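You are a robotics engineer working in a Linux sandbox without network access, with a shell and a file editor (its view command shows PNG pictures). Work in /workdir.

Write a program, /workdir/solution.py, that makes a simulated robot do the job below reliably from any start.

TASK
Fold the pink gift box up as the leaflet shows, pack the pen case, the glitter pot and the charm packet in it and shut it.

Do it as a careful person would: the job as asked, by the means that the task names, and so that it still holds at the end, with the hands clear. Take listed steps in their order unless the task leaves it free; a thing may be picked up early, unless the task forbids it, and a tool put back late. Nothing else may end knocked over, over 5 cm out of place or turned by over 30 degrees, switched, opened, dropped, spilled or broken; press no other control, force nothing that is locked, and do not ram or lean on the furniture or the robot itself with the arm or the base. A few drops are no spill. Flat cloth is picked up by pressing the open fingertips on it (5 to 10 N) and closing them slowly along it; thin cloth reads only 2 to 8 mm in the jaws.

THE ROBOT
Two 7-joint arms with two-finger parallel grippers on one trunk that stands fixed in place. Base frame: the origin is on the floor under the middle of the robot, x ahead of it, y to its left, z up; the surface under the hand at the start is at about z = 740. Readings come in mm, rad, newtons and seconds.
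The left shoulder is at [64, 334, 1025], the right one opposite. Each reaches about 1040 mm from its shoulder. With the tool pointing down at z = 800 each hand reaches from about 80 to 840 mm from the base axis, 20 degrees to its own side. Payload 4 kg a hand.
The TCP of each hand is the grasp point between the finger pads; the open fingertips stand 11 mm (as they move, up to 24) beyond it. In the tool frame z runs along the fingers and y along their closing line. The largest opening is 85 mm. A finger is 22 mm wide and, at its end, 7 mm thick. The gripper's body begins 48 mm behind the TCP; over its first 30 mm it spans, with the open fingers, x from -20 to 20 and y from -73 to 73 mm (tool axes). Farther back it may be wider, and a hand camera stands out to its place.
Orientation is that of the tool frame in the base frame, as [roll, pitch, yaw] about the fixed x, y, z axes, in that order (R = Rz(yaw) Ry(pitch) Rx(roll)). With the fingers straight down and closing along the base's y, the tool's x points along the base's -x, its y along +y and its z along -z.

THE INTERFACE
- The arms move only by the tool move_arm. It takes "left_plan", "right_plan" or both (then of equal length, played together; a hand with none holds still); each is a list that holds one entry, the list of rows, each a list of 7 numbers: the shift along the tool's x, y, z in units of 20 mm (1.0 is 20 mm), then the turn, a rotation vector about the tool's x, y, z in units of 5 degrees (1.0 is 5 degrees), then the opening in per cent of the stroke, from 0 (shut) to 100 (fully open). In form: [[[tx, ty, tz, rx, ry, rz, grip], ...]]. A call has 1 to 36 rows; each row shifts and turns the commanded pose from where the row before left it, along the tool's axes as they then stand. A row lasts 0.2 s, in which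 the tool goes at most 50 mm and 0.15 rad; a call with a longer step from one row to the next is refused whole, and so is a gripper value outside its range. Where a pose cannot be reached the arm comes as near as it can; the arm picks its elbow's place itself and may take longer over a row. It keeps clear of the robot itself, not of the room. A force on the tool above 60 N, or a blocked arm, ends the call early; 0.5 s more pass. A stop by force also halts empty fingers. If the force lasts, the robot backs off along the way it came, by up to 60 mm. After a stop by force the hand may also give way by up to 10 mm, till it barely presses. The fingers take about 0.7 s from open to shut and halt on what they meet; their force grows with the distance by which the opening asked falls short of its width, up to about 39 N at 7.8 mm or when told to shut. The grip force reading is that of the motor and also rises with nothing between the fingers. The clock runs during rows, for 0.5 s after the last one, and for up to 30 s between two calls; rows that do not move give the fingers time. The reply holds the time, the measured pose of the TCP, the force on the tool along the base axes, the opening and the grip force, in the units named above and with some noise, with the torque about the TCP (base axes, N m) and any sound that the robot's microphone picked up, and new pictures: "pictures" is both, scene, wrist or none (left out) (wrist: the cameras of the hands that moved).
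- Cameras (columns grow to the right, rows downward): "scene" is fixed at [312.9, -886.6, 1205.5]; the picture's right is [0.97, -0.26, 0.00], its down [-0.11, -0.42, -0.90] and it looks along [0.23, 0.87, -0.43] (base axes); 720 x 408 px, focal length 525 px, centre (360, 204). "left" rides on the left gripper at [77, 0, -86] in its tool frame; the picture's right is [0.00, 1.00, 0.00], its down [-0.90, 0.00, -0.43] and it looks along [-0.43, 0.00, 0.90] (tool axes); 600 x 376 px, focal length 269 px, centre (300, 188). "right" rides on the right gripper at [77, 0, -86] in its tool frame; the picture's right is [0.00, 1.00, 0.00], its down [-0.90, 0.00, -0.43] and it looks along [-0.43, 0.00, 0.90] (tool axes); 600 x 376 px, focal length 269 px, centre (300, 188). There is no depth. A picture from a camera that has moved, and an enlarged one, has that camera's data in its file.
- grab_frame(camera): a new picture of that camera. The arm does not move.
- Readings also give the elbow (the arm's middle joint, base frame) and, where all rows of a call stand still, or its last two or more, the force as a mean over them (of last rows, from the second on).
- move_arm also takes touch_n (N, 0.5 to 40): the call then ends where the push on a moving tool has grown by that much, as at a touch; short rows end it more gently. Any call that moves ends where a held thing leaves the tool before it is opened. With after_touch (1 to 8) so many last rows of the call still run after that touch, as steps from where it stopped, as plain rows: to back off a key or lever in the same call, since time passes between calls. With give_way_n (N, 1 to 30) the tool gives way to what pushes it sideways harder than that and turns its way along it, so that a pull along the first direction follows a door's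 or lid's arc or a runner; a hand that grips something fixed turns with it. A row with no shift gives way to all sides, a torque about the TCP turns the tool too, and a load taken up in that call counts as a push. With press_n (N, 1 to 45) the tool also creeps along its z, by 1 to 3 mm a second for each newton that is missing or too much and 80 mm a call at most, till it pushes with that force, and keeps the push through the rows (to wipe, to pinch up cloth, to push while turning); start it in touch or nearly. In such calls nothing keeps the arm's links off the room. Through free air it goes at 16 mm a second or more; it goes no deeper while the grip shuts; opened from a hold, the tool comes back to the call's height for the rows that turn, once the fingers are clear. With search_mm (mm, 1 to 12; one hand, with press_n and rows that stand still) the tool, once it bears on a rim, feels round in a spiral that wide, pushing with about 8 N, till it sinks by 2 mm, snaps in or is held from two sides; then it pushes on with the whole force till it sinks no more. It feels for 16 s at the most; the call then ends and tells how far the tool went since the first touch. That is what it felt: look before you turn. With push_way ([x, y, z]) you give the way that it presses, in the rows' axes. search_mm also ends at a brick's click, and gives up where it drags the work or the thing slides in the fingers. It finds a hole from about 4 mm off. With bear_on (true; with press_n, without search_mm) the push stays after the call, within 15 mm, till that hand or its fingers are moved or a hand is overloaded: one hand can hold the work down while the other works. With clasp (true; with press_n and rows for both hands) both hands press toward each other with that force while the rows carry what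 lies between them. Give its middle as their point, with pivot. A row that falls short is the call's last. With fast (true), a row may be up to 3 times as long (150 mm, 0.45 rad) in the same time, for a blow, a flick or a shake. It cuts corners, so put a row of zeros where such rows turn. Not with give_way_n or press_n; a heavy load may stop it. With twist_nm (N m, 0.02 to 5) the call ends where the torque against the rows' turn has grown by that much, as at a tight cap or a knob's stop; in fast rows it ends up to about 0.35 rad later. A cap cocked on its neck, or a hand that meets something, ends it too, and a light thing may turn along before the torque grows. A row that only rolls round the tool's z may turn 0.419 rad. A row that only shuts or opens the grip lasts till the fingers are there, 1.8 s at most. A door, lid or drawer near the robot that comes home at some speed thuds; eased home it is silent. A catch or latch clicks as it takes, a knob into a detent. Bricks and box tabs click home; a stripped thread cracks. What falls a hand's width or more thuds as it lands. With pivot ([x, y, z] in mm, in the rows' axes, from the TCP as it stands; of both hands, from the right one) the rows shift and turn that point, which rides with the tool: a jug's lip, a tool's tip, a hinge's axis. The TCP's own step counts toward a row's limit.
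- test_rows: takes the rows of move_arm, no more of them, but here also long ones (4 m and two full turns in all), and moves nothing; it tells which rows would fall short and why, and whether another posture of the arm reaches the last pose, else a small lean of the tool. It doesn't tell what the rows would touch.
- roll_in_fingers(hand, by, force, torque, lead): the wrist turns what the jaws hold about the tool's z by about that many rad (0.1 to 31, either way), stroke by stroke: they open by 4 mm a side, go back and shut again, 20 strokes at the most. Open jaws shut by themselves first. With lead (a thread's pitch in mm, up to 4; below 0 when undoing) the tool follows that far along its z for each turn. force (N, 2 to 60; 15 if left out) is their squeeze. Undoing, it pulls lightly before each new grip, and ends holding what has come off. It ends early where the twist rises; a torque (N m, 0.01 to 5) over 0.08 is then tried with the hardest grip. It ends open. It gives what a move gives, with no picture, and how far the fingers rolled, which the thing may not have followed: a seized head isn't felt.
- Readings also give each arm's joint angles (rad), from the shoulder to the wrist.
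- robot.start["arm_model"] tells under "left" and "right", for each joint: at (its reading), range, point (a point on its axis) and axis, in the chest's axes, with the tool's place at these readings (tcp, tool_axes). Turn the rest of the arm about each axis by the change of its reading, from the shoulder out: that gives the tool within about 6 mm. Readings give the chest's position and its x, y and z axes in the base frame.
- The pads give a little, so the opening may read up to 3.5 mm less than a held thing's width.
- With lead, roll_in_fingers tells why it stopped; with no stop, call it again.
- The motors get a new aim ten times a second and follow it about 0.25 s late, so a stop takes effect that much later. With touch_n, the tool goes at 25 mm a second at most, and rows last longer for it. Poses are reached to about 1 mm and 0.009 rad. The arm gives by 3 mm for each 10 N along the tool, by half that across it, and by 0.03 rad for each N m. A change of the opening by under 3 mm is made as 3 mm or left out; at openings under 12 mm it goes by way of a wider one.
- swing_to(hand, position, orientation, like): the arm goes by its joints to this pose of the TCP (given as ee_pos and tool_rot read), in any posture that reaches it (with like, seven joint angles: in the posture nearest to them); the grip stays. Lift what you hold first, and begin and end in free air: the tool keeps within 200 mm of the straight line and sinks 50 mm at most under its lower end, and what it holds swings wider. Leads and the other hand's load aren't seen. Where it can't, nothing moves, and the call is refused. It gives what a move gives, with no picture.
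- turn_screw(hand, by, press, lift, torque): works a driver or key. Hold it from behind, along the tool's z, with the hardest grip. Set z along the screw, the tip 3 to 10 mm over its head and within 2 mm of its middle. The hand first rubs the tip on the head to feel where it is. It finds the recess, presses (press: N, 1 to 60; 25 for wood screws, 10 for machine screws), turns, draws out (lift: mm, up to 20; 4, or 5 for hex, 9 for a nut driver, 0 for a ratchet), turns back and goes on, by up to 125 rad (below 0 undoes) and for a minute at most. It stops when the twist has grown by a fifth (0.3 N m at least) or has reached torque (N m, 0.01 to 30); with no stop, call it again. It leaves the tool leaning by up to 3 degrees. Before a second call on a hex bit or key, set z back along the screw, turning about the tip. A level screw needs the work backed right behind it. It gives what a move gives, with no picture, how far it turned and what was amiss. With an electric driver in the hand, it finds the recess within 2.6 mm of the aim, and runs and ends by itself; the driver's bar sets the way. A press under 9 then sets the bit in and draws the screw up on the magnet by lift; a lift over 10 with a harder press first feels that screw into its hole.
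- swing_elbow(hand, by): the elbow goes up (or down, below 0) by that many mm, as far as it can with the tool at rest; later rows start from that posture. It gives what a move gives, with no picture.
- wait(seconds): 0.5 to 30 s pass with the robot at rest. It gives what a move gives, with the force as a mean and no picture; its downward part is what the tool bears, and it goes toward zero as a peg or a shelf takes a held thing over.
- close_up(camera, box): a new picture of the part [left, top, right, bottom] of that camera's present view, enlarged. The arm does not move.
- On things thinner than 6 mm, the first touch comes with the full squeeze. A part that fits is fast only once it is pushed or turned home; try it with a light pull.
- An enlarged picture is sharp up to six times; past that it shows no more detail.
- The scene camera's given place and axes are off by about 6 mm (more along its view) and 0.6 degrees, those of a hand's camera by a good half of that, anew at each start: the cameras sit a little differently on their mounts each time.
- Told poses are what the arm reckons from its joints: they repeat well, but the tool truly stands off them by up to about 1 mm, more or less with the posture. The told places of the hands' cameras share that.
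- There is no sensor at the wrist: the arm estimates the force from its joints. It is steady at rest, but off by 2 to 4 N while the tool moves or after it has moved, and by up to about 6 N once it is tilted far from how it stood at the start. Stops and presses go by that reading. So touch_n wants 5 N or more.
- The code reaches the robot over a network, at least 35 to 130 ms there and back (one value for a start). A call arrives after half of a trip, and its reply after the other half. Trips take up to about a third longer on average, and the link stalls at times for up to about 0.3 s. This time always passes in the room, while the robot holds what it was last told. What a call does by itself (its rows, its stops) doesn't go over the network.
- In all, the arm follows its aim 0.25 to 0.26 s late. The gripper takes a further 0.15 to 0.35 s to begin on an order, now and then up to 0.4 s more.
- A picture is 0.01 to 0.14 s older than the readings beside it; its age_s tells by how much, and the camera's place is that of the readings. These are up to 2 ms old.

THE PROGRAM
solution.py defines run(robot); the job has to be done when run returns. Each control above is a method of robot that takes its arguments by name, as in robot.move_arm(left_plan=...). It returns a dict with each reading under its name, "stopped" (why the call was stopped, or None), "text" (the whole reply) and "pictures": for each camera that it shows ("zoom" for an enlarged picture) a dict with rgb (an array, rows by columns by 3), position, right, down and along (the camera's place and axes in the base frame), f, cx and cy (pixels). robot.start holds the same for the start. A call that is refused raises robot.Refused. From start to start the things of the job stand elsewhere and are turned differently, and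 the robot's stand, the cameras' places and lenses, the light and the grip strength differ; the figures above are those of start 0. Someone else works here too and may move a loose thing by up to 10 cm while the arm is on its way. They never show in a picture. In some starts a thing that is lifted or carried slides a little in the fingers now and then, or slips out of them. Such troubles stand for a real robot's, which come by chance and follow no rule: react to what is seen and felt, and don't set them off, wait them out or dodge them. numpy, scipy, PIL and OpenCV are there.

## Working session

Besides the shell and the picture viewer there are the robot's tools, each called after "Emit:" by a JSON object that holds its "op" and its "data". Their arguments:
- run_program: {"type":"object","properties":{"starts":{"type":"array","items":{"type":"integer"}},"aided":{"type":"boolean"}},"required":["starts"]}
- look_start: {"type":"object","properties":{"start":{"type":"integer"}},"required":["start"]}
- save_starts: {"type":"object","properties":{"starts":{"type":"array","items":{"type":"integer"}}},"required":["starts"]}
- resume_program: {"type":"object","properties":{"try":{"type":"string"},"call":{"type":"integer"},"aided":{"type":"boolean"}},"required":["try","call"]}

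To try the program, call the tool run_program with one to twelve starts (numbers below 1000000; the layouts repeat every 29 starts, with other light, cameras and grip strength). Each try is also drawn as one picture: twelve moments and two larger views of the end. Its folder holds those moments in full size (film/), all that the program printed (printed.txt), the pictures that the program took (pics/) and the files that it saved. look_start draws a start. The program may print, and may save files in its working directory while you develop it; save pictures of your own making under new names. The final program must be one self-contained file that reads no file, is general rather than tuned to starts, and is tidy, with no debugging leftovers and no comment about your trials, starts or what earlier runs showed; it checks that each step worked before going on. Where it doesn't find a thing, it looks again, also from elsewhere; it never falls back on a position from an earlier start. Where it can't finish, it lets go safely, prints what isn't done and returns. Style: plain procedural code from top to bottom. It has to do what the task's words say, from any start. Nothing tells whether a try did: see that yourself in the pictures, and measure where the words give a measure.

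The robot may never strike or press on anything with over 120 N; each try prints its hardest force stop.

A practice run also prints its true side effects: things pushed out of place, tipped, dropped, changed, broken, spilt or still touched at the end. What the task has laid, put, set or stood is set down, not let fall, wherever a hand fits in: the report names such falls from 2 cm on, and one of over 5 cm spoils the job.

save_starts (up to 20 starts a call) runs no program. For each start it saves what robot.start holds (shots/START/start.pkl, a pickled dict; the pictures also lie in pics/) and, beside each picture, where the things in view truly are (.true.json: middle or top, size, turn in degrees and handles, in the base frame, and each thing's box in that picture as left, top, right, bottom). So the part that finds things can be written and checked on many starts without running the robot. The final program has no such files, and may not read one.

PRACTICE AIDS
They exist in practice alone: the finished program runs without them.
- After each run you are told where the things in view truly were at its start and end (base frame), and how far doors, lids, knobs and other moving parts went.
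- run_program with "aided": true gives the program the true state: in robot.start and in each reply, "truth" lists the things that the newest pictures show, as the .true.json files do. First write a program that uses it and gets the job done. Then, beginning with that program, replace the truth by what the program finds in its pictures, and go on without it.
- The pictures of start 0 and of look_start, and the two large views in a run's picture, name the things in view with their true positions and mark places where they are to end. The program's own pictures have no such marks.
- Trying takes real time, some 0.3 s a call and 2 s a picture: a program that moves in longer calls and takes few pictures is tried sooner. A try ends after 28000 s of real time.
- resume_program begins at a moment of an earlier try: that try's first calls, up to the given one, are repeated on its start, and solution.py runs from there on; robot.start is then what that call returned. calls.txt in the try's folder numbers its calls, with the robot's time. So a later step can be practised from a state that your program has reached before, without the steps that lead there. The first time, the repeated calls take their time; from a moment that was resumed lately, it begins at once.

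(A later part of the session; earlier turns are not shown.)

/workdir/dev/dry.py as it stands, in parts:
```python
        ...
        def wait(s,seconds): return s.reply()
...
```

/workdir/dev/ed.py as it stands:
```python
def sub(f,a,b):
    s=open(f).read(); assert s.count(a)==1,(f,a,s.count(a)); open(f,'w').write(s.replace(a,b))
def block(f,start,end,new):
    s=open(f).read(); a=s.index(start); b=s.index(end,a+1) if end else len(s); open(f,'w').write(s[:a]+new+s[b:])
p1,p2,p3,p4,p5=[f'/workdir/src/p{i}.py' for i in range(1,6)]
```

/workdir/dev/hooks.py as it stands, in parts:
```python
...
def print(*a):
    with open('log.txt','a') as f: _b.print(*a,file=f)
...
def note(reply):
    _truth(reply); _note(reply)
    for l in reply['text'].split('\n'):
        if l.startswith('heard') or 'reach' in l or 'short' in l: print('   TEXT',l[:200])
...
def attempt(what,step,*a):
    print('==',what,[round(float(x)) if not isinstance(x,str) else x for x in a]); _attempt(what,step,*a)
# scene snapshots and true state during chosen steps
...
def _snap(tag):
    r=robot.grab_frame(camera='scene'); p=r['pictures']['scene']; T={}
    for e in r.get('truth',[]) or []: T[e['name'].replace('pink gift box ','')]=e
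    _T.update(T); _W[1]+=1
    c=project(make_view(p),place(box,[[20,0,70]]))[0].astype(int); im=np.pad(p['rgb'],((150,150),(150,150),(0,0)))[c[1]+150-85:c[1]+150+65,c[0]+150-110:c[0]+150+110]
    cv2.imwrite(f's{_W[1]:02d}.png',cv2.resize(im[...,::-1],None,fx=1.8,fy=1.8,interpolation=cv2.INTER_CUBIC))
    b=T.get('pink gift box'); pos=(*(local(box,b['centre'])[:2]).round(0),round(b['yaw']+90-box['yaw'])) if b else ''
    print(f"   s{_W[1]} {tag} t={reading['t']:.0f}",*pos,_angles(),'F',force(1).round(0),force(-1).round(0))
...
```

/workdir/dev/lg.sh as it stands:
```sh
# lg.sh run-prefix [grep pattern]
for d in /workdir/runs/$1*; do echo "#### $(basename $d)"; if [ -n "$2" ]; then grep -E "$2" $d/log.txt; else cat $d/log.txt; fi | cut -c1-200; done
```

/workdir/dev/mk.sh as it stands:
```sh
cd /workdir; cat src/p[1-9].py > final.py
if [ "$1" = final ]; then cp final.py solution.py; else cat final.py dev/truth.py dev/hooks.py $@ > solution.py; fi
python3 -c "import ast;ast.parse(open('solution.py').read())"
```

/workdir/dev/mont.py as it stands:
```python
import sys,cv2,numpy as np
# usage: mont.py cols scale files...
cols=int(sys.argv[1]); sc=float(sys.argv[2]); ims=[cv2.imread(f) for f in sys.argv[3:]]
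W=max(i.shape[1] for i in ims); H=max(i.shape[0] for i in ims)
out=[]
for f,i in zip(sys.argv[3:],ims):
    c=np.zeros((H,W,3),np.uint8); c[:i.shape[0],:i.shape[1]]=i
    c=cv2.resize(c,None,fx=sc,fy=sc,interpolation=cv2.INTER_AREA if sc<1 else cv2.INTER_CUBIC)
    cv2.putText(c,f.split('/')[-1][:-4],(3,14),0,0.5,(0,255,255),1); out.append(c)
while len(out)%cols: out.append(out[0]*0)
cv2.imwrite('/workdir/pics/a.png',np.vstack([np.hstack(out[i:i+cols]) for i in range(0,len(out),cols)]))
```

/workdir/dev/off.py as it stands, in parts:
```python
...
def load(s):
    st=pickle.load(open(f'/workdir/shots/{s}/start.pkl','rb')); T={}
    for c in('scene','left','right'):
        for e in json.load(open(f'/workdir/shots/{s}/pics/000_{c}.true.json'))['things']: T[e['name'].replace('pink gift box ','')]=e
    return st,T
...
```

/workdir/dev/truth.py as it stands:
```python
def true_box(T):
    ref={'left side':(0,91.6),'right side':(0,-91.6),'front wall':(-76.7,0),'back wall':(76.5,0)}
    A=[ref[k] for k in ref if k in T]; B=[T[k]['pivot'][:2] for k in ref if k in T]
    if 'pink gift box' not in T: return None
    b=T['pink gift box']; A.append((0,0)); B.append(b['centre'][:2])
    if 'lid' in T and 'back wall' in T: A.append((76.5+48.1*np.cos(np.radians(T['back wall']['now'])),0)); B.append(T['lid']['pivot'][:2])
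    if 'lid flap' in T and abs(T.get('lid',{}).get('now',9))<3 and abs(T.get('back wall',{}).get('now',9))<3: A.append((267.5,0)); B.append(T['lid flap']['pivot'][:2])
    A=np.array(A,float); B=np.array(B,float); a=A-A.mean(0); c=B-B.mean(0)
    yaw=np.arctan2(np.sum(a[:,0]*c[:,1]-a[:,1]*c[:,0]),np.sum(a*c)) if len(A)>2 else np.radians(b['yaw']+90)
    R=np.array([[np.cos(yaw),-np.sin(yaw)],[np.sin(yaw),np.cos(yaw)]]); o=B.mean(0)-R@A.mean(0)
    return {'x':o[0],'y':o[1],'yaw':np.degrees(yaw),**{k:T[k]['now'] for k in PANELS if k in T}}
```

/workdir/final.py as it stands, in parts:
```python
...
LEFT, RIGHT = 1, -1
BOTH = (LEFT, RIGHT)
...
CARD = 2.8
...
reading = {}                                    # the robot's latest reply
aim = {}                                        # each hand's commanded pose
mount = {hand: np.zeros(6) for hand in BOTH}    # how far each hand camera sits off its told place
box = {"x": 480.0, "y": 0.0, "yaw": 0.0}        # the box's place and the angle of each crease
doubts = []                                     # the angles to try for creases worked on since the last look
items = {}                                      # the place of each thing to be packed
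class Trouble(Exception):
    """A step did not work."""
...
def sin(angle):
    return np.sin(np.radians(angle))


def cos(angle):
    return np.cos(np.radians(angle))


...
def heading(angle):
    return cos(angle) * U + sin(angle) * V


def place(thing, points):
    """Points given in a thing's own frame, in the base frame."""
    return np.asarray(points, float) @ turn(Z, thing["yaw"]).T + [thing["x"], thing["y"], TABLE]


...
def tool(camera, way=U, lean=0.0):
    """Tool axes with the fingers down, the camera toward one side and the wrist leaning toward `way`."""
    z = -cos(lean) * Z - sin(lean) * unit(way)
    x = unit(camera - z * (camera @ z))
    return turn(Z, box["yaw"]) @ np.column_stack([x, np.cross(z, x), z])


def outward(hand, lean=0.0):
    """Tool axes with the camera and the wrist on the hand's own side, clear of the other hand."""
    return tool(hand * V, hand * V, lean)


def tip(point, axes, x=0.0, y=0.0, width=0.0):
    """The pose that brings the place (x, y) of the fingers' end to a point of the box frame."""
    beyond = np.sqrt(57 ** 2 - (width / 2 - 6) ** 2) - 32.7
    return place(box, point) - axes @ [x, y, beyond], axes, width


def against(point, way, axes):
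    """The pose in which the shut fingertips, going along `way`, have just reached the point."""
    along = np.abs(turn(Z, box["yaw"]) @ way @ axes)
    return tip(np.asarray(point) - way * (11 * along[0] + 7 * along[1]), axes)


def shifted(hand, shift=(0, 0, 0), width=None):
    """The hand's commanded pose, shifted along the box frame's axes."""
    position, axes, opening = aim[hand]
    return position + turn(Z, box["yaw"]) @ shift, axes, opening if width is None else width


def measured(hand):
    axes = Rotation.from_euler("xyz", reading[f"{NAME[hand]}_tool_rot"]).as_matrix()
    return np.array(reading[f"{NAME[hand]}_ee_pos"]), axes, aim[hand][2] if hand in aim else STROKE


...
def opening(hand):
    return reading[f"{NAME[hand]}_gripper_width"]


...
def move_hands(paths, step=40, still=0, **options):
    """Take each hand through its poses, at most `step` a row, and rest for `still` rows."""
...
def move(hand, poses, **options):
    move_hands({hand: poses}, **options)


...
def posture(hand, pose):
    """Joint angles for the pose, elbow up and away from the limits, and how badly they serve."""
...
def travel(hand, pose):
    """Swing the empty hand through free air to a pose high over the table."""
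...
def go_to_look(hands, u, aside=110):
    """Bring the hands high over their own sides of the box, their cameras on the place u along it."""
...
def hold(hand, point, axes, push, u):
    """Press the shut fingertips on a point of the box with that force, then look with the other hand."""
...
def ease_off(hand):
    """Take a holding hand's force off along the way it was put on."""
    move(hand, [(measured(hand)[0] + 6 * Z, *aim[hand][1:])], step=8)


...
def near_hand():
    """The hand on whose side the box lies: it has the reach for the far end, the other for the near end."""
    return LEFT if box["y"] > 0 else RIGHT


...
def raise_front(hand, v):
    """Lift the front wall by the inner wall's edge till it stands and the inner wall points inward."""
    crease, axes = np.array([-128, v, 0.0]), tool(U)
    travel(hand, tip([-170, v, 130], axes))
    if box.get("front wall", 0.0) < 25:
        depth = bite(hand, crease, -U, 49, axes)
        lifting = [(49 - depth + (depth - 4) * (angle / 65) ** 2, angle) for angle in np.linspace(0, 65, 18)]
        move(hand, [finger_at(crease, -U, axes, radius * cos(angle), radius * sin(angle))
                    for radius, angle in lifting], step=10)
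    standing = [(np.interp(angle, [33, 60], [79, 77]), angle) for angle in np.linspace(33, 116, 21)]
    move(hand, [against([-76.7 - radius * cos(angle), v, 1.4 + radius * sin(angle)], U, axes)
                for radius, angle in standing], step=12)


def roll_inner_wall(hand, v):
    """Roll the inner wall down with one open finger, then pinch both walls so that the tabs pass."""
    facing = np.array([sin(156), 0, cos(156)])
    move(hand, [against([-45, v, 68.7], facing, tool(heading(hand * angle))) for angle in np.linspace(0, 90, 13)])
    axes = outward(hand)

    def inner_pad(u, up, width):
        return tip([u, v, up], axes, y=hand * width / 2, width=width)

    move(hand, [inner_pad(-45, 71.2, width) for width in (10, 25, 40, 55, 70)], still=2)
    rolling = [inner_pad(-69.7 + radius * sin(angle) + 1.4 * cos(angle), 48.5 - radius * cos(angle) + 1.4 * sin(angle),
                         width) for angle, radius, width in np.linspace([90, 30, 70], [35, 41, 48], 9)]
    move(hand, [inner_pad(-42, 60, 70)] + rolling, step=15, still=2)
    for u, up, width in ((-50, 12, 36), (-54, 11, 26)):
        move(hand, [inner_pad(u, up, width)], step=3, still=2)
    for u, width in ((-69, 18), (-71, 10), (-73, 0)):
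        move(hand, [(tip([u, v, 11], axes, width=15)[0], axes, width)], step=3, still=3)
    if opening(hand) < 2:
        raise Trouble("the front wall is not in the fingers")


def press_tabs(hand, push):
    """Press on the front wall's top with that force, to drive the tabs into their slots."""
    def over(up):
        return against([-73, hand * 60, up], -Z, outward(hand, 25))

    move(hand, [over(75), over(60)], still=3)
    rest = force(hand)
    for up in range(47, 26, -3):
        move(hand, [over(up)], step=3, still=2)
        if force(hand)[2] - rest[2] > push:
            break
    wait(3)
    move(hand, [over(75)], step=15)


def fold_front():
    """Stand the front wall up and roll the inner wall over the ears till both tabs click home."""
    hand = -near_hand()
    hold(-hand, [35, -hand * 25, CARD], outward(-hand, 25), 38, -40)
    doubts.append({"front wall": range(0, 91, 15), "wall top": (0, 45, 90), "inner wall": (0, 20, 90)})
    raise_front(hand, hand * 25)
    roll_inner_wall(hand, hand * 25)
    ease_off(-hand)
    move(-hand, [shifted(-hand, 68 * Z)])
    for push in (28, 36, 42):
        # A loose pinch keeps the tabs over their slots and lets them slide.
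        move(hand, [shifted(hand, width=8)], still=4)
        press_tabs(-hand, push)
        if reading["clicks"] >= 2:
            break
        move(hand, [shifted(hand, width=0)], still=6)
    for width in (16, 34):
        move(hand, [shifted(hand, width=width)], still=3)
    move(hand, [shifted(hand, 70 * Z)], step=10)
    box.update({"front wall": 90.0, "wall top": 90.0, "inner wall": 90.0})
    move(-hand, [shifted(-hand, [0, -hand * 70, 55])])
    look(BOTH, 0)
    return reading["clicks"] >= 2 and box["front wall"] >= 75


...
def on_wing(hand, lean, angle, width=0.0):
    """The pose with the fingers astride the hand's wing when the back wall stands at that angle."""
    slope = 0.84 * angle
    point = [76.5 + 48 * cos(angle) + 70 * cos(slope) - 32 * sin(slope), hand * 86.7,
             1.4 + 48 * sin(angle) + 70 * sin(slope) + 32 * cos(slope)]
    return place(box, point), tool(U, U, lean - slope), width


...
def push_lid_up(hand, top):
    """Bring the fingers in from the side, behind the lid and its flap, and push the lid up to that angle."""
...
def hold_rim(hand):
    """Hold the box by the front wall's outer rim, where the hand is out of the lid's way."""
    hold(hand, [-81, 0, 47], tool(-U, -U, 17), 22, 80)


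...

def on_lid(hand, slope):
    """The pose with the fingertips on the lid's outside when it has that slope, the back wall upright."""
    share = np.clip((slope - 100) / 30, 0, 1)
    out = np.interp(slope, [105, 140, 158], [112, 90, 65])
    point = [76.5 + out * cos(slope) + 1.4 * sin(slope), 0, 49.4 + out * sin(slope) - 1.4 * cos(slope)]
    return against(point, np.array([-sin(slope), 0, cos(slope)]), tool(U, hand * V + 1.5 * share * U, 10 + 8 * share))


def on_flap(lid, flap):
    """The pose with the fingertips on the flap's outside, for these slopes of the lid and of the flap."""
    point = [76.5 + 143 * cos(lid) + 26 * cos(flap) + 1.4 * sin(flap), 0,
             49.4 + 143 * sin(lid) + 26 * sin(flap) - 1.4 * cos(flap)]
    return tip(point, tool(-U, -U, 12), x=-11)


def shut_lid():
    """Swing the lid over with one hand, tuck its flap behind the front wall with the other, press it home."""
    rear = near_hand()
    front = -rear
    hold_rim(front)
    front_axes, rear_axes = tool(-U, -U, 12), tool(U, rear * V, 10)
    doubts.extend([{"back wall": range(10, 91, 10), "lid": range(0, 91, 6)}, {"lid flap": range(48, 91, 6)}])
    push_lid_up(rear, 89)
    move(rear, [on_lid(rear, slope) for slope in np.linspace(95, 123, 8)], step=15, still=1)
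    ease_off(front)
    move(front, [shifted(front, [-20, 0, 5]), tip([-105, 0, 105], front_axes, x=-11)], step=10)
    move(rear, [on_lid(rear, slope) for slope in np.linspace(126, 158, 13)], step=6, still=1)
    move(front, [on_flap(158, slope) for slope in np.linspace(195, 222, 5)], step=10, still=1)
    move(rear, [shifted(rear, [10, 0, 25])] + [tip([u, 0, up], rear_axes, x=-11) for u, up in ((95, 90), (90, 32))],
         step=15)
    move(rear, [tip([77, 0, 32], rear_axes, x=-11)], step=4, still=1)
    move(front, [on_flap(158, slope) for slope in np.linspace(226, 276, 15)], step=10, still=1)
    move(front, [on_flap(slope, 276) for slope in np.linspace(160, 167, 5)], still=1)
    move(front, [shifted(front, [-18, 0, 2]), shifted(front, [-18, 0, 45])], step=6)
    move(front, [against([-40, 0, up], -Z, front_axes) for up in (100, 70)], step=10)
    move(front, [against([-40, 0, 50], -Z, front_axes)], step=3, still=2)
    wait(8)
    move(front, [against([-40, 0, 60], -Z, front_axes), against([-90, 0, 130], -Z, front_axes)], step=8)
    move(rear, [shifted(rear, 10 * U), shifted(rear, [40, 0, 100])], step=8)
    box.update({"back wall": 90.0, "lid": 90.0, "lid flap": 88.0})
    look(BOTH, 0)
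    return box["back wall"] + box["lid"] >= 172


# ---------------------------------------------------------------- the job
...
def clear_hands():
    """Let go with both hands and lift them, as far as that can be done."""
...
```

```bash
cd /workdir && cp -r src src_043 && python3 - <<'E'
exec(open('/workdir/dev/ed.py').read())
block(p4,'def roll_inner_wall','def press_tabs','''def roll_inner_wall(hand, v):
    """Roll the inner wall down with one open finger while the other keeps the front wall up; pinch both."""
    def inner_pad(u, up, width, lean):
        return tip([u, v, up], tool(hand * V, -U, lean), y=hand * width / 2, width=width)

    def stages(*poses):
        return [inner_pad(*stage) for start, end in zip(poses, poses[1:])
                for stage in np.linspace(start, end, 2 + int(np.abs(np.subtract(end, start)).max() / 4.5))[1:]]

    facing = np.array([sin(156), 0, cos(156)])
    move(hand, [against([-48, v, 68], facing, tool(heading(hand * angle))) for angle in np.linspace(0, 90, 13)])
    move(hand, [inner_pad(-55, 69, width, 0) for width in range(10, 81, 10)], still=2)
    move(hand, stages((-55, 69, 80, 0), (-59, 56, 80, 15), (-60, 42, 80, 15)), still=1)
    move(hand, stages((-60, 42, 80, 15), (-56, 42, 44, 15), (-46, 38, 36, 15)), still=2)
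    move(hand, stages((-46, 38, 36, 15), (-46, 24, 36, 6), (-50, 12, 36, 0)), still=2)
    move(hand, [inner_pad(-54, 11, 26, 0)], step=3, still=2)
    for u, width in ((-69, 18), (-71, 10), (-73, 0)):
        move(hand, [(tip([u, v, 11], outward(hand), width=15)[0], outward(hand), width)], step=3, still=3)
    if opening(hand) < 2:
        raise Trouble("the front wall is not in the fingers")


''')
sub(p4,"for push in (28, 36, 42):","for push in (34, 38, 42):")
sub(p4,"np.linspace(33, 116, 21)]","np.linspace(33, 114, 21)]")
block(p4,'def on_lid','def on_flap','''def on_lid(hand, slope):
    """The pose with the shut fingertips on the lid's outside when it has that slope, the back wall upright."""
    share = np.clip((slope - 95) / 30, 0, 1)
    point = [76.5 + 108 * cos(slope) + 1.4 * sin(slope), 0, 49.4 + 108 * sin(slope) - 1.4 * cos(slope)]
    axes = tool(heading(hand * 90 * share), (1 - share) * hand * V + share * U, 10 + 16 * share)
    return against(point, np.array([-sin(slope), 0, cos(slope)]), axes)


def astride_hinge(hand, slope, u, width=72):
    """The pose with one open finger on the lid at that slope and the other at u, behind the back wall."""
    lean = min(26, 188 - slope)
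    reach = width + 7 * (slope + lean < 180)
    up = 49.4 - (1.4 + reach * sin(180 - slope - lean) - (u - 76.5) * sin(slope)) / cos(slope)
    return tip([u, 0, up], tool(hand * V, U, lean), y=hand * width / 2, width=width)


''')
block(p4,'def shut_lid','    box.update({"back wall": 90.0, "lid": 90.0, "lid flap": 88.0})','''def shut_lid():
    """Swing the lid over with one hand, tuck its flap behind the front wall with the other, press it home."""
    rear = near_hand()
    front = -rear
    go_to_look(BOTH, 80)
    hold_rim(front)
    axes = tool(-U, -U, 12)
    doubts.extend([{"back wall": range(10, 91, 10), "lid": range(0, 91, 6)}, {"lid flap": range(48, 91, 6)}])
    push_lid_up(rear, 89)
    move(rear, [on_lid(rear, slope) for slope in np.linspace(95, 128, 14)], step=15, still=1)
    move(rear, [astride_hinge(rear, 128, 19 + 0.9 * width, width) for width in range(8, 73, 8)], still=2)
    move(rear, [astride_hinge(rear, slope, 84) for slope in np.linspace(130, 141, 6)], step=10, still=1)
    ease_off(front)
    move(front, [shifted(front, [-22, 0, 3]), tip([-108, 0, 105], axes, x=-11)], step=10)
    move(rear, [astride_hinge(rear, slope, 84) for slope in np.linspace(143, 160, 9)], step=6)
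    move(rear, [astride_hinge(rear, 160, 79)], step=3, still=1)
    move(front, [on_flap(160, slope) for slope in np.linspace(195, 268, 20)], step=10, still=1)
    move_hands({front: [on_flap(slope, 268 + 0.6 * (slope - 160)) for slope in np.linspace(161, 166, 6)],
                rear: [astride_hinge(rear, slope, 79) for slope in np.linspace(161, 166, 6)]}, still=1)
    move(front, [tip([-66, 0, 50], axes, x=-11)], step=3, still=1)
    move(rear, [astride_hinge(rear, slope, 79) for slope in np.linspace(167, 174, 8)], still=1)
    move(front, [tip([-71, 0, 50], axes, x=-11)], step=3, still=1)
    move(rear, [astride_hinge(rear, slope, 79) for slope in np.linspace(175, 182, 8)], still=1)
    move(front, [shifted(front, [-4, 0, 20]), against([-45, 0, 70], -Z, axes)], step=10)
    move(front, [against([-45, 0, 49], -Z, axes)], step=3, still=2)
    wait(8)
    move(rear, [shifted(rear, [8, 0, 8]), shifted(rear, [40, 0, 100])], step=8)
    move(front, [against([-45, 0, 60], -Z, axes), against([-90, 0, 130], -Z, axes)], step=8)
''')
sub(p4,'hold(hand, [-81, 0, 47], tool(-U, -U, 17), 22, 80)','hold(hand, [-81, 0, 47], tool(-U, -U, 20), 22, 80)')
E
python3 dev/dry.py 1 9 12 3 0
cat > dev/pcost.py <<'E'
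import pickle,numpy as np
G={}; exec(''.join(open(f'/workdir/src/p{i}.py').read() for i in range(1,6)),G); globals().update(G)
class R: start=pickle.load(open('/workdir/shots/12/start.pkl','rb'))
G['robot']=R
def pc(h,p):
    q,c=posture(h,p); return round(c,3),np.degrees(q).round().astype(int).tolist()
E
python3 - <<'E'
exec(open('/workdir/dev/pcost.py').read())
for x,y in((374,0),(415,0),(415,100),(415,-166),(450,0),(480,0)):
    box.update(x=x,y=y,yaw=0); h=near_hand()
    print(x,y,'claw',pc(h,astride_hinge(h,160,84)),pc(h,astride_hinge(h,128,84)),'rim',pc(-h,against([-81,0,47],-Z,tool(-U,-U,20))))
E
```

```text
1 (554.0, -119.0, -36.0) calls 328 {'shut_lid:1:gap': 17, 'shut_lid:-1:gap': 8}
9 (450.0, 100.0, 36.0) calls 328 {'shut_lid:-1:gap': 17, 'shut_lid:1:gap': 8}
12 (439.0, -52.0, -4.0) calls 317 {'shut_lid:1:gap': 17, 'shut_lid:-1:gap': 8}
3 (399.0, -90.0, 6.0) calls 328 {'fold_front/press_tabs:-1:near': 277, 'shut_lid:1:gap': 17, 'shut_lid:-1:gap': 8}
0 (453.0, -145.0, -14.0) calls 328 {'shut_lid:1:gap': 17, 'shut_lid:-1:gap': 8}
374 0 claw (np.float64(0.001), [33, 55, 0, 69, -14, 79, -117]) (np.float64(0.001), [33, 51, 0, 66, -14, 85, -119]) rim (np.float64(0.001), [70, 31, 0, 124, 47, 26, 68])
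415 0 claw (np.float64(0.001), [31, 60, 0, 58, -13, 85, -117]) (np.float64(0.003), [31, 56, 0, 56, -13, 91, -119]) rim (np.float64(0.0), [64, 32, 0, 121, 45, 26, 75])
415 100 claw (np.float64(0.001), [23, 54, 0, 72, -10, 79, -108]) (np.float64(0.001), [23, 50, 0, 69, -10, 86, -110]) rim (np.float64(0.0), [69, 39, 0, 103, 33, 36, 84])
415 -166 claw (np.float64(0.0), [17, 51, 0, 78, -7, 76, -103]) (np.float64(0.001), [16, 47, 0, 75, -7, 83, -104]) rim (np.float64(0.0), [72, 45, 0, 90, 29, 43, 87])
450 0 claw (np.float64(0.003), [29, 64, 0, 48, -12, 91, -117]) (np.float64(0.005), [29, 61, -1, 44, -12, 97, -119]) rim (np.float64(0.0), [59, 33, 0, 118, 43, 25, 82])
480 0 claw (np.float64(0.006), [28, 70, -1, 36, -11, 98, -118]) (np.float64(0.012), [28, 67, -2, 32, -11, 104, -119]) rim (np.float64(0.0), [55, 34, 0, 115, 41, 25, 88])
```

```bash
cd /workdir && python3 - <<'E'
exec(open('/workdir/dev/ed.py').read())
sub(p4,'''    move(front, [shifted(front, [-4, 0, 20]), against([-45, 0, 70], -Z, axes)], step=10)
    move(front, [against([-45, 0, 49], -Z, axes)], step=3, still=2)
    wait(8)
    move(rear, [shifted(rear, [8, 0, 8]), shifted(rear, [40, 0, 100])], step=8)
    move(front, [against([-45, 0, 60], -Z, axes), against([-90, 0, 130], -Z, axes)], step=8)
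''','''    move(front, [shifted(front, [-4, 0, 20]), against([-52, 0, 70], -Z, axes)], step=10)
    move(front, [against([-52, 0, 49], -Z, axes)], step=3, still=2)
    wait(8)
    move(rear, [shifted(rear, shift) for shift in ([10, 0, 8], [45, 0, 20], [45, 0, 100])], step=10)
    move(front, [against([-52, 0, 60], -Z, axes), against([-90, 0, 130], -Z, axes)], step=8)
''')
# hooks: save state at each step, for later resumes
s=open('dev/hooks.py').read()
s=s.replace("""    print('==',what,""","""    _pk.dump(dict(aim=aim,box=box,mount=mount,items=items,doubts=doubts,t=reading['t'],clicks=reading.get('clicks',0)),open(f"state_{what.replace(' ','_')}.pkl",'wb'))
    print('==',what,f"t={reading['t']:.1f}",""")
open('dev/hooks.py','w').write(s)
E
cat > dev/res.py <<'E'
# ---- resume helper
def restore(the_robot,run,n=None,step=None):
    global robot
    robot=the_robot
    first=_pk.load(open('/workdir/shots/12/start.pkl','rb'))
    for k in('arm_model','chest position','chest axes'):
        if k not in robot.start: robot.start[k]=first[k]
    note(robot.start)
    d=_pk.load(open(f'/workdir/runs/{run}/'+(f'v{n:03d}.pkl' if n else f'state_{step}.pkl'),'rb'))
    box.clear(); box.update(d['box']); mount.update(d['mount']); items.update(d.get('items',{}))
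    for h in BOTH: aim[h]=(*measured(h)[:2],max(0,round(opening(h)-0.3)) if opening(h)>3 else 0.0)
    if 'aim' in d: aim.update(d['aim']); doubts.extend(d['doubts']); reading['clicks']=d['clicks']
def guarded(f,*a):
    try: print('RESULT',f(*a))
    except Trouble as t: print('TROUBLE',t); _snap('trouble'); clear_hands()
E
cat > dev/x1.py <<'E'
def ear9():
    hand,end,top=RIGHT,1,138
    def swept(angle, radius=40, up=14):
        return tip([end * (73.2 + radius * cos(angle)), hand * (91.6 - radius * sin(angle)), up], outward(hand))
    A=np.linspace(-60, top, 16)
    for i in range(0,16,2):
        move(hand,[swept(a) for a in A[i:i+2]],step=15); print(reading['left_contact_force'],reading['left_elbow'],reading['right_elbow'])
def lift9():
    hand, lean = min(((hand, lean) for hand in BOTH for lean in (4, 14, 24)),
                     key=lambda way: max(posture(way[0], on_wing(*way, angle))[1] for angle in (0, 78)))
    print(hand,lean)
    hold(-hand, [-10, -hand * 30, CARD], outward(-hand, 20), 25, 120)
    travel(hand, tip([160, hand * 86.7, 130], tool(U), width=45))
    move(hand, [(place(box, [205, hand * 86.7, 85]), tool(U, U, lean), 45), on_wing(hand, lean, 0, 45)], still=1)
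    move(hand, [on_wing(hand, lean, 0)], still=3)
    A=np.linspace(3, 78, 20)
    for i in range(0,20,4):
        move(hand, [on_wing(hand, lean, angle) for angle in A[i:i+4]], step=15); print(opening(hand),reading['left_grip_force'],np.degrees(reading['left_joint angles']).round(),(measured(hand)[0]-aim[hand][0]))
    wait(6)
    move(hand, [on_wing(hand, lean, 78, 45)], still=4)
    move(hand, [shifted(hand, [-15, 0, 60])],step=10)
    move(hand, [(place(box, [120, hand * 150, 230]), tool(U), 45)])
_SNAP=('shut_lid','push_lid_up','ear9','lift9','roll_inner_wall','raise_front')
def run(r):
    t=r.start['t']; print('t',t)
    if abs(t-797.4)<2: restore(r,'043_start2',38); guarded(shut_lid)
    elif abs(t-266.6)<2: restore(r,'043_start0',13); guarded(fold_front)
    elif abs(t-277.5)<2: restore(r,'043_start6',13); guarded(fold_front)
    elif abs(t-158.4)<2: restore(r,'043_start9',9); box.update(x=490.0,y=101.0,yaw=-0.2); guarded(ear9)
    elif abs(t-612.8)<2: restore(r,'043_start9',25); guarded(lift9)
E
python3 dev/dry.py 1 9; bash dev/mk.sh dev/res.py dev/x1.py
```

```text
1 (554.0, -119.0, -36.0) calls 328 {'shut_lid:1:gap': 17, 'shut_lid:-1:gap': 16}
9 (450.0, 100.0, 36.0) calls 328 {'shut_lid:-1:gap': 17, 'shut_lid:1:gap': 16}
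```

Emit:
{"op": "resume_program", "data": {"try": "043_start2", "call": 336, "aided": true}}

```text
start 2: the program ran to its end; ended at 909 s after 54 calls; force stops 0; side effects: none; picture: runs/044_start2/film.png
truly, at the start (base frame, mm): pink gift box middle [547.0, -166.0, 741.0], turned -60.0 degrees; pen case middle [506.0, 144.0, 749.0], turned -78.0 degrees; pink gift box inside top [548.0, -165.0, 743.0], turned -60.0 degrees; glitter pot middle [423.0, -399.0, 750.0], turned -92.0 degrees; charm packet middle [538.0, -403.0, 749.0], turned -88.0 degrees; pink gift box right front ear middle [516.0, -318.0, 741.0], turned to -0.0 degrees (shut 90.0, open 0.0); pink gift box inner wall middle [412.0, -244.0, 741.0], turned to 0.0 degrees (shut 90.0, open 0.0); pink gift box wall top middle [436.0, -230.0, 741.0], turned to -0.0 degrees (shut 90.0, open 0.0); pink gift box left back ear middle [576.0, -16.0, 741.0], turned to 0.0 degrees (shut 90.0, open 0.0); pink gift box right side middle [605.0, -266.0, 741.0], turned to 0.0 degrees (shut 90.0, open 0.0); pink gift box front wall middle [460.0, -217.0, 741.0], turned to -0.0 degrees (shut 90.0, open 0.0); pink gift box left side middle [489.0, -66.0, 741.0], turned to 0.0 degrees (shut 90.0, open 0.0); pink gift box left lid wing middle [667.0, 25.0, 741.0], turned to 0.0 degrees (shut 90.0, open 0.0); pink gift box back wall middle [634.0, -116.0, 741.0], turned to -0.0 degrees (shut 90.0, open 0.0); pink gift box lid middle [717.0, -68.0, 741.0], turned to 0.0 degrees (shut 90.0, open 0.0); pink gift box left front ear middle [400.0, -118.0, 741.0], turned to -0.0 degrees (shut 90.0, open 0.0)
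truly, at the end (base frame, mm): pink gift box left lid wing middle [421.0, -77.0, 769.0], turned to 90.1 degrees (shut 90.0, open 0.0); pink gift box right lid wing middle [417.0, -250.0, 769.0], turned to 94.4 degrees (shut 90.0, open 0.0); pink gift box left side middle [416.0, -73.0, 766.0], turned to 91.5 degrees (shut 90.0, open 0.0); pink gift box right side middle [412.0, -255.0, 766.0], turned to 91.5 degrees (shut 90.0, open 0.0); pink gift box lid middle [421.0, -164.0, 787.0], turned to 94.4 degrees (shut 90.0, open 0.0); pink gift box wall top middle [341.0, -163.0, 790.0], turned to 80.4 degrees (shut 90.0, open 0.0); pink gift box inner wall middle [344.0, -163.0, 767.0], turned to 98.6 degrees (shut 90.0, open 0.0); pink gift box lid flap middle [349.0, -163.0, 765.0], turned to 85.3 degrees (shut 90.0, open 0.0); pink gift box front wall middle [337.0, -162.0, 766.0], turned to 89.5 degrees (shut 90.0, open 0.0); pink gift box back wall middle [492.0, -166.0, 766.0], turned to 87.5 degrees (shut 90.0, open 0.0)
truly, parts that move: pink gift box right front ear turns from 90 (shut) to 0 (open) degrees: -0 at the start, -78.9 to 163.1 on the way, 89.6 at the end; pink gift box inner wall turns from 90 (shut) to 0 (open) degrees: 0 at the start, 0 to 110.4 on the way, 98.6 at the end; pink gift box wall top turns from 90 (shut) to 0 (open) degrees: -0 at the start, -0 to 83.5 on the way, 80.4 at the end; pink gift box left back ear turns from 90 (shut) to 0 (open) degrees: 0 at the start, -77.2 to 157.4 on the way, 89.8 at the end; pink gift box right side turns from 90 (shut) to 0 (open) degrees: 0 at the start, -0.2 to 161 on the way, 91.5 at the end; pink gift box front wall turns from 90 (shut) to 0 (open) degrees: -0 at the start, -0.1 to 90.5 on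 the way, 89.5 at the end; pink gift box left side turns from 90 (shut) to 0 (open) degrees: 0 at the start, -0.2 to 160.4 on the way, 91.5 at the end; pink gift box left lid wing turns from 90 (shut) to 0 (open) degrees: 0 at the start, 0 to 155.3 on the way, 90.1 at the end
```

Emit:
{"op": "resume_program", "data": {"try": "043_start6", "call": 102, "aided": true}}

```text
start 6: the program ran to its end; ended at 421 s after 81 calls; force stops 0; side effects: none; picture: runs/045_start6/film.png
truly, at the start (base frame, mm): pink gift box middle [594.0, 44.0, 741.0], turned -114.0 degrees; pen case middle [573.0, 338.0, 749.0], turned -44.0 degrees; pink gift box inside top [595.0, 43.0, 743.0], turned -114.0 degrees; glitter pot middle [467.0, -228.0, 750.0], turned -118.0 degrees; charm packet middle [594.0, -262.0, 749.0], turned -88.0 degrees; pink gift box left front ear middle [546.0, 191.0, 741.0], turned to -0.0 degrees (shut 90.0, open 0.0); pink gift box inner wall middle [451.0, 106.0, 741.0], turned to 0.0 degrees (shut 90.0, open 0.0); pink gift box wall top middle [476.0, 95.0, 741.0], turned to -0.0 degrees (shut 90.0, open 0.0); pink gift box front wall middle [501.0, 84.0, 741.0], turned to -0.0 degrees (shut 90.0, open 0.0); pink gift box left side middle [640.0, 150.0, 741.0], turned to 0.0 degrees (shut 90.0, open 0.0); pink gift box right side middle [547.0, -62.0, 741.0], turned to 0.0 degrees (shut 90.0, open 0.0); pink gift box right back ear middle [639.0, -102.0, 741.0], turned to 0.0 degrees (shut 90.0, open 0.0); pink gift box right front ear middle [453.0, -21.0, 741.0], turned to -0.0 degrees (shut 90.0, open 0.0); pink gift box right lid wing middle [734.0, -132.0, 741.0], turned to 0.0 degrees (shut 90.0, open 0.0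); pink gift box left back ear middle [732.0, 110.0, 741.0], turned to 0.0 degrees (shut 90.0, open 0.0); pink gift box back wall middle [686.0, 4.0, 741.0], turned to -0.0 degrees (shut 90.0, open 0.0)
truly, at the end (base frame, mm): pink gift box middle [550.0, 41.0, 741.0], turned -87.0 degrees; pen case middle [573.0, 338.0, 749.0], turned -44.0 degrees; pink gift box inside top [552.0, 41.0, 743.0], turned -87.0 degrees; glitter pot middle [467.0, -228.0, 750.0], turned -118.0 degrees; charm packet middle [594.0, -262.0, 749.0], turned -88.0 degrees; pink gift box left side middle [545.0, 132.0, 766.0], turned to 91.8 degrees (shut 90.0, open 0.0); pink gift box right side middle [555.0, -49.0, 766.0], turned to 91.8 degrees (shut 90.0, open 0.0); pink gift box left back ear middle [617.0, 109.0, 765.0], turned to 96.3 degrees (shut 90.0, open 0.0); pink gift box inner wall middle [467.0, 37.0, 791.0], turned to 75.0 degrees (shut 90.0, open 0.0); pink gift box right front ear middle [480.0, -24.0, 765.0], turned to 89.5 degrees (shut 90.0, open 0.0); pink gift box left front ear middle [473.0, 99.0, 765.0], turned to 89.6 degrees (shut 90.0, open 0.0); pink gift box right back ear middle [625.0, -18.0, 765.0], turned to 92.7 degrees (shut 90.0, open 0.0); pink gift box wall top middle [444.0, 36.0, 783.0], turned to 40.0 degrees (shut 90.0, open 0.0); pink gift box front wall middle [459.0, 36.0, 761.0], turned to 52.2 degrees (shut 90.0, open 0.0); pink gift box back wall middle [651.0, 47.0, 742.0], turned to 0.1 degrees (shut 90.0, open 0.0); pink gift box left lid wing middle [743.0, 157.0, 742.0], turned to 1.0 degrees (shut 90.0, open 0.0)
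truly, parts that move: pink gift box left front ear turns from 90 (shut) to 0 (open) degrees: -0 at the start, -78 to 171.6 on the way, 89.6 at the end; pink gift box inner wall turns from 90 (shut) to 0 (open) degrees: 0 at the start, 0 to 133.1 on the way, 75 at the end; pink gift box wall top turns from 90 (shut) to 0 (open) degrees: -0 at the start, -0 to 70.1 on the way, 40 at the end; pink gift box front wall turns from 90 (shut) to 0 (open) degrees: -0 at the start, -0.1 to 90.9 on the way, 52.2 at the end; pink gift box left side turns from 90 (shut) to 0 (open) degrees: 0 at the start, -0.2 to 160.6 on the way, 91.8 at the end; pink gift box right side turns from 90 (shut) to 0 (open) degrees: 0 at the start, -0.2 to 160.3 on the way, 91.8 at the end; pink gift box right back ear turns from 90 (shut) to 0 (open) degrees: 0 at the start, -76.8 to 158.9 on the way, 92.7 at the end; pink gift box right front ear turns from 90 (shut) to 0 (open) degrees: -0 at the start, -76.9 to 163.4 on the way, 89.5 at the end
```

Emit:
{"op": "resume_program", "data": {"try": "043_start9", "call": 54, "aided": true}}

```text
start 9: the program ran to its end; ended at 171 s after 17 calls; force stops 1, the hardest at 60 N; side effects: none; picture: runs/046_start9/film.png
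truly, at the start (base frame, mm): pink gift box middle [450.0, 100.0, 741.0], turned -54.0 degrees; pen case middle [421.0, 348.0, 749.0], turned -72.0 degrees; pink gift box inside top [452.0, 101.0, 743.0], turned -54.0 degrees; glitter pot middle [417.0, -193.0, 750.0], turned -94.0 degrees; charm packet middle [542.0, -189.0, 749.0], turned -79.0 degrees; pink gift box right front ear middle [434.0, -54.0, 741.0], turned to -0.0 degrees (shut 90.0, open 0.0); pink gift box left back ear middle [465.0, 252.0, 741.0], turned to 0.0 degrees (shut 90.0, open 0.0); pink gift box right side middle [518.0, 6.0, 741.0], turned to 0.0 degrees (shut 90.0, open 0.0); pink gift box left lid wing middle [551.0, 301.0, 741.0], turned to 0.0 degrees (shut 90.0, open 0.0); pink gift box back wall middle [532.0, 158.0, 741.0], turned to -0.0 degrees (shut 90.0, open 0.0); pink gift box left side middle [383.0, 194.0, 741.0], turned to 0.0 degrees (shut 90.0, open 0.0); pink gift box lid middle [610.0, 214.0, 741.0], turned to 0.0 degrees (shut 90.0, open 0.0); pink gift box wall top middle [346.0, 25.0, 741.0], turned to -0.0 degrees (shut 90.0, open 0.0); pink gift box inner wall middle [324.0, 10.0, 741.0], turned to -0.0 degrees (shut 90.0, open 0.0); pink gift box front wall middle [368.0, 41.0, 741.0], turned to -0.0 degrees (shut 90.0, open 0.0); pink gift box right back ear middle [599.0, 64.0, 741.0], turned to 0.0 degrees (shut 90.0, open 0.0)
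truly, at the end (base frame, mm): pink gift box middle [505.0, 114.0, 741.0], turned -89.0 degrees; pen case middle [421.0, 348.0, 749.0], turned -72.0 degrees; pink gift box inside top [506.0, 114.0, 743.0], turned -89.0 degrees; glitter pot middle [417.0, -193.0, 750.0], turned -94.0 degrees; charm packet middle [542.0, -189.0, 749.0], turned -79.0 degrees; pink gift box right back ear middle [596.0, 45.0, 765.0], turned to 51.4 degrees (shut 90.0, open 0.0); pink gift box right side middle [506.0, 23.0, 766.0], turned to 91.7 degrees (shut 90.0, open 0.0); pink gift box right front ear middle [438.0, 51.0, 765.0], turned to 99.8 degrees (shut 90.0, open 0.0); pink gift box back wall middle [605.0, 115.0, 742.0], turned to 0.0 degrees (shut 90.0, open 0.0); pink gift box left side middle [503.0, 229.0, 742.0], turned to 0.4 degrees (shut 90.0, open 0.0); pink gift box front wall middle [404.0, 112.0, 742.0], turned to 0.0 degrees (shut 90.0, open 0.0); pink gift box right lid wing middle [706.0, 12.0, 742.0], turned to 0.0 degrees (shut 90.0, open 0.0); pink gift box wall top middle [377.0, 112.0, 742.0], turned to 1.1 degrees (shut 90.0, open 0.0); pink gift box left front ear middle [400.0, 227.0, 742.0], turned to 0.1 degrees (shut 90.0, open 0.0); pink gift box lid middle [701.0, 117.0, 742.0], turned to -0.0 degrees (shut 90.0, open 0.0); pink gift box left back ear middle [603.0, 231.0, 742.0], turned to 0.5 degrees (shut 90.0, open 0.0)
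truly, parts that move: pink gift box right front ear turns from 90 (shut) to 0 (open) degrees: -0 at the start, -77.5 to 168.2 on the way, 99.8 at the end; pink gift box left back ear turns from 90 (shut) to 0 (open) degrees: 0 at the start, 0 to 0.5 on the way, 0.5 at the end; pink gift box right side turns from 90 (shut) to 0 (open) degrees: 0 at the start, -0.2 to 160.5 on the way, 91.7 at the end; pink gift box left lid wing turns from 90 (shut) to 0 (open) degrees: 0 at the start, 0 to 0 on the way, 0 at the end; pink gift box back wall turns from 90 (shut) to 0 (open) degrees: -0 at the start, -0.3 to 0.2 on the way, 0 at the end; pink gift box left side turns from 90 (shut) to 0 (open) degrees: 0 at the start, -0.2 to 0.4 on the way, 0.4 at the end; pink gift box lid turns from 90 (shut) to 0 (open) degrees: 0 at the start, -0.2 to 0.2 on the way, -0 at the end; pink gift box wall top turns from 90 (shut) to 0 (open) degrees: -0 at the start, -0 to 1.3 on the way, 1.1 at the end
```

```bash
cd /workdir; ls -la --time-style=full-iso runs | tail -4; for r in 044 045 046; do bash dev/lg.sh $r; done
```

```text
drwxr-xr-x  4 agent agent 4096 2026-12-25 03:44:09.453425340 +0000 043_start9
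drwxr-xr-x  4 agent agent 4096 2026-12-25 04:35:07.725287997 +0000 044_start2
drwxr-xr-x  4 agent agent 4096 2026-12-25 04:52:03.881242362 +0000 045_start6
drwxr-xr-x  4 agent agent 4096 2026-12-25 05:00:01.985220891 +0000 046_start9
#### 044_start2
t 797.4
  v1 t=826 n=1 ok (415,-165,-1.4) err [-0.1  0.  -0.2] FW=91/90 WT=75/80 IW=90/99 BW=42/42 LF=57/53 LS=95/92 LFE=99/90 LBE=98/93 LLW=94/90 RS=95/92 RFE=101/90 RBE=101/93 RLW=101/95
   s1 push_lid_up:5 t=835 -1.0 -0.0 0 {'WT': 80.4, 'IW': 98.6, 'RS': 91.5, 'RFE': 89.6, 'FW': 89.5, 'RBE': 92.7, 'RLW': 94.7, 'LFE': 89.6, 'LS': 91.5, 'BW': 42.2, 'LF': 53.1, 'LLW': 90.1, 'LBE': 92.8}
   s2 push_lid_up:6 t=840 -1.0 -0.0 0 {'lid': 5.1, 'BW': 84.5} F [ 2. -1. 25.] [ 1. -0.  1.]
   s3 shut_lid:9 t=845 -1.0 1.0 0 {'lid': 35.3, 'BW': 90.6} F [ 1. -0. 25.] [0. 0. 2.]
   s4 shut_lid:10 t=848 -1.0 1.0 0 {} F [ 1. -1. 25.] [-0. -0.  2.]
   s5 shut_lid:11 t=850 -1.0 1.0 0 {'lid': 49.4} F [ 1. -1. 25.] [ 0. -0.  3.]
   s6 shut_lid:13 t=853 -1.0 1.0 0 {} F [ 2. -0.  2.] [ 0. -0.  2.]
   s7 shut_lid:14 t=856 -1.0 1.0 0 {'lid': 69.1} F [ 2. -0.  2.] [-1. -0.  3.]
   s8 shut_lid:15 t=857 -5.0 0.0 0 {} F [ 2. -0.  2.] [ 1. -0.  2.]
   s9 shut_lid:16 t=862 2.0 -0.0 0 {'lid': 72.6, 'BW': 88.2, 'LF': 97.2} F [-5.  2.  3.] [3. 0. 0.]
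   s10 shut_lid:17 t=864 2.0 1.0 0 {'lid': 78.9, 'LF': 94.7} F [-1.  0.  3.] [ 4. -1.  2.]
   s11 shut_lid:19 t=866 2.0 1.0 0 {} F [0. 2. 7.] [ 3. -1.  2.]
   s12 shut_lid:20 t=868 1.0 1.0 0 {'lid': 83.9} F [-1.  3.  8.] [ 3. -1.  3.]
   s13 shut_lid:21 t=870 0.0 1.0 0 {} F [4. 1. 6.] [ 1. -0.  3.]
   s14 shut_lid:22 t=872 -1.0 1.0 0 {'RBE': 89.5, 'lid': 94.3, 'LF': 85.4, 'LBE': 89.8} F [3. 1. 5.] [ 1. -0.  0.]
   s15 shut_lid:23 t=874 -1.0 1.0 0 {} F [-0.  0.  2.] [ 0. -0.  0.]
   s16 shut_lid:24 t=877 -1.0 1.0 0 {} F [-0.  1.  4.] [ 0. -0.  0.]
   s17 shut_lid:26 t=889 -1.0 1.0 0 {} F [-0.  1.  4.] [ 1. -0.  0.]
   s18 shut_lid:27 t=892 -1.0 1.0 0 {} F [0. 1. 1.] [ 1. -0.  0.]
  v2 t=909 n=2 ok (415,-164,-1.1) err [ 1.  -0.1  0.2] BW=88/88 lid=22/94 LF=90/85 LBE=98/90 RBE=101/90
RESULT False
#### 045_start6
t 277.5
  v1 t=294 n=1 ok (551,39,1.6) err [1.5 0.2 0.1] LS=92/88 LFE=98/101 LBE=98/96 RS=92/87 RFE=102/96 RBE=96/93
   bite -> 12.5
   s1 raise_front:7 t=312 3.0 -0.0 1 {'RS': 87.3, 'LS': 88.2, 'RFE': 95.7, 'LBE': 96.4, 'LFE': 100.7, 'RBE': 93.1, 'WT': 18.8, 'IW': 43.1} F [ 5.  1. 31.] [-7. -1.  6.]
   s2 raise_front:10 t=317 3.0 -0.0 1 {'FW': 76.0, 'IW': 61.8} F [ 5.  1. 31.] [-1.  2.  3.]
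   raise_front done t=317 {}
   s3 roll_inner_wall:10 t=320 3.0 -0.0 1 {'FW': 82.4, 'IW': 57.7} F [ 5.  1. 32.] [-1.  1.  4.]
   s4 roll_inner_wall:11 t=323 3.0 -0.0 1 {'FW': 77.6, 'IW': 62.2} F [ 5.  1. 31.] [1. 0. 4.]
   s5 roll_inner_wall:12 t=325 3.0 -0.0 1 {'RS': 90.9, 'LS': 92.0, 'FW': 70.7, 'IW': 102.4} F [ 5.  1. 31.] [-1. -2.  8.]
   s6 roll_inner_wall:13 t=329 3.0 -0.0 1 {'FW': 81.8, 'WT': 14.5, 'IW': 107.3} F [ 5.  1. 31.] [-3. -0.  8.]
   s7 roll_inner_wall:14 t=331 2.0 -0.0 1 {'FW': 86.7, 'WT': 4.3, 'IW': 119.2} F [ 5.  1. 31.] [ 1. -5. 34.]
   s8 roll_inner_wall:15 t=333 2.0 -0.0 1 {'FW': 89.0, 'IW': 121.5} F [ 5.  1. 31.] [-1. -5. 35.]
   s9 roll_inner_wall:17 t=334 2.0 1.0 1 {'RFE': 97.8, 'WT': 11.2} F [ 5.  1. 31.] [ 1. -5. 34.]
   s10 roll_inner_wall:17 t=336 2.0 1.0 0 {'RFE': 95.1, 'LFE': 96.2, 'IW': 126.7} F [ 5.  1. 31.] [ 4. -4. 28.]
   s11 roll_inner_wall:17 t=338 2.0 1.0 0 {'RFE': 90.3, 'LFE': 90.3, 'WT': 33.9, 'IW': 132.7} F [ 4.  2. 31.] [ 4. -1. 12.]
   roll_inner_wall done t=338 {}
   press_tabs done t=358 {'WT': 68.2, 'IW': 111.7}
   press_tabs done t=381 {}
   press_tabs done t=405 {}
  v2 t=421 n=2 ok (550,41,3.1) err [ 0.5 -0.1  0. ] FW=48/52 WT=90/40 IW=20/75 LS=95/92 LFE=98/90 RS=96/92 RFE=102/90
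RESULT False
#### 046_start9
t 158.4
   s1 ear9:6 t=159 20.0 13.0 2 {'RBE': -43.4, 'RS': 82.7, 'RFE': 99.9} F [10.  9. 33.] [-1. -1. -2.]
[10.5, 8.9, 33.3] [344.9, 302.1, 1333.0] [361.0, -150.9, 1257.1]
   s2 ear9:6 t=161 20.0 13.0 2 {'RBE': -35.1} F [10.  9. 33.] [-1. -0.  0.]
[10.5, 9.0, 33.1] [344.9, 302.1, 1333.0] [366.1, -143.0, 1244.1]
   s3 ear9:6 t=162 20.0 13.0 2 {'RBE': -3.7, 'RS': 90.4} F [10.  9. 34.] [-1.  2.  0.]
[10.1, 8.9, 33.6] [344.9, 302.1, 1333.0] [367.0, -133.1, 1233.9]
   s4 ear9:6 t=163 20.0 13.0 2 {'RBE': 49.7} F [10.  9. 34.] [  4. -11.   1.]
[9.8, 9.1, 33.9] [344.9, 302.1, 1333.0] [365.1, -126.0, 1231.1]
   s5 ear9:6 t=164 15.0 13.0 1 {'RBE': 56.6} F [-0.  2.  1.] [-2.  2. -0.]
TROUBLE a move ended early: stopped in row 2 (left hand): the force on the tool passed its limit at 60 N (the readings are from after the stop); the commanded pose is now the measured one
   s6 trouble t=164 15.0 13.0 1 {'RBE': 51.9} F [-0.  2.  1.] [-2.  2. -0.]
```

```bash
cd /workdir; ls runs/046_start9/film; python3 dev/mont.py 3 0.75 runs/046_start9/film/0[6-9]*.png runs/046_start9/film/1*.png
```

```text
00_0s.png
01_18s.png
02_44s.png
03_55s.png
04_73s.png
05_93s.png
06_104s.png
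07_132s.png
08_153s.png
09_161s.png
10_164s.png
11_171s.png
```

View /workdir/pics/a.png

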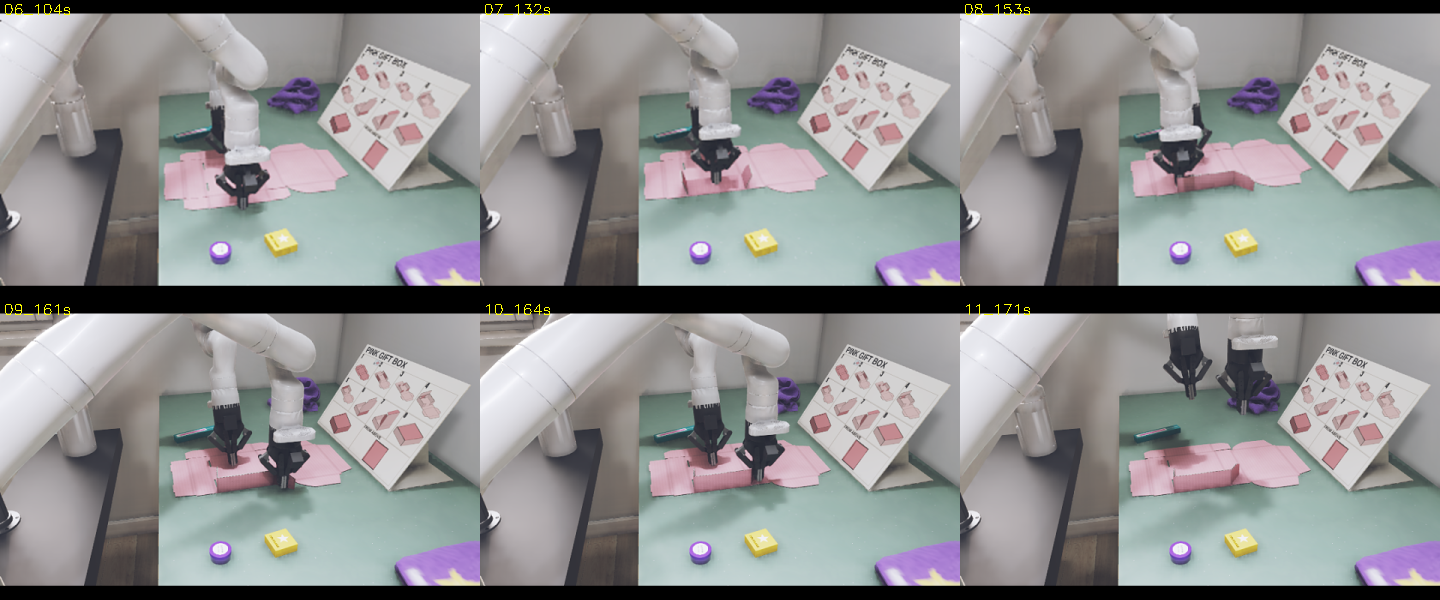

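```bash
cd /workdir && python3 dev/mont.py 4 1 runs/045_start6/s0[1-9].png runs/045_start6/s1[0-1].png
```

```text
(no output)
```

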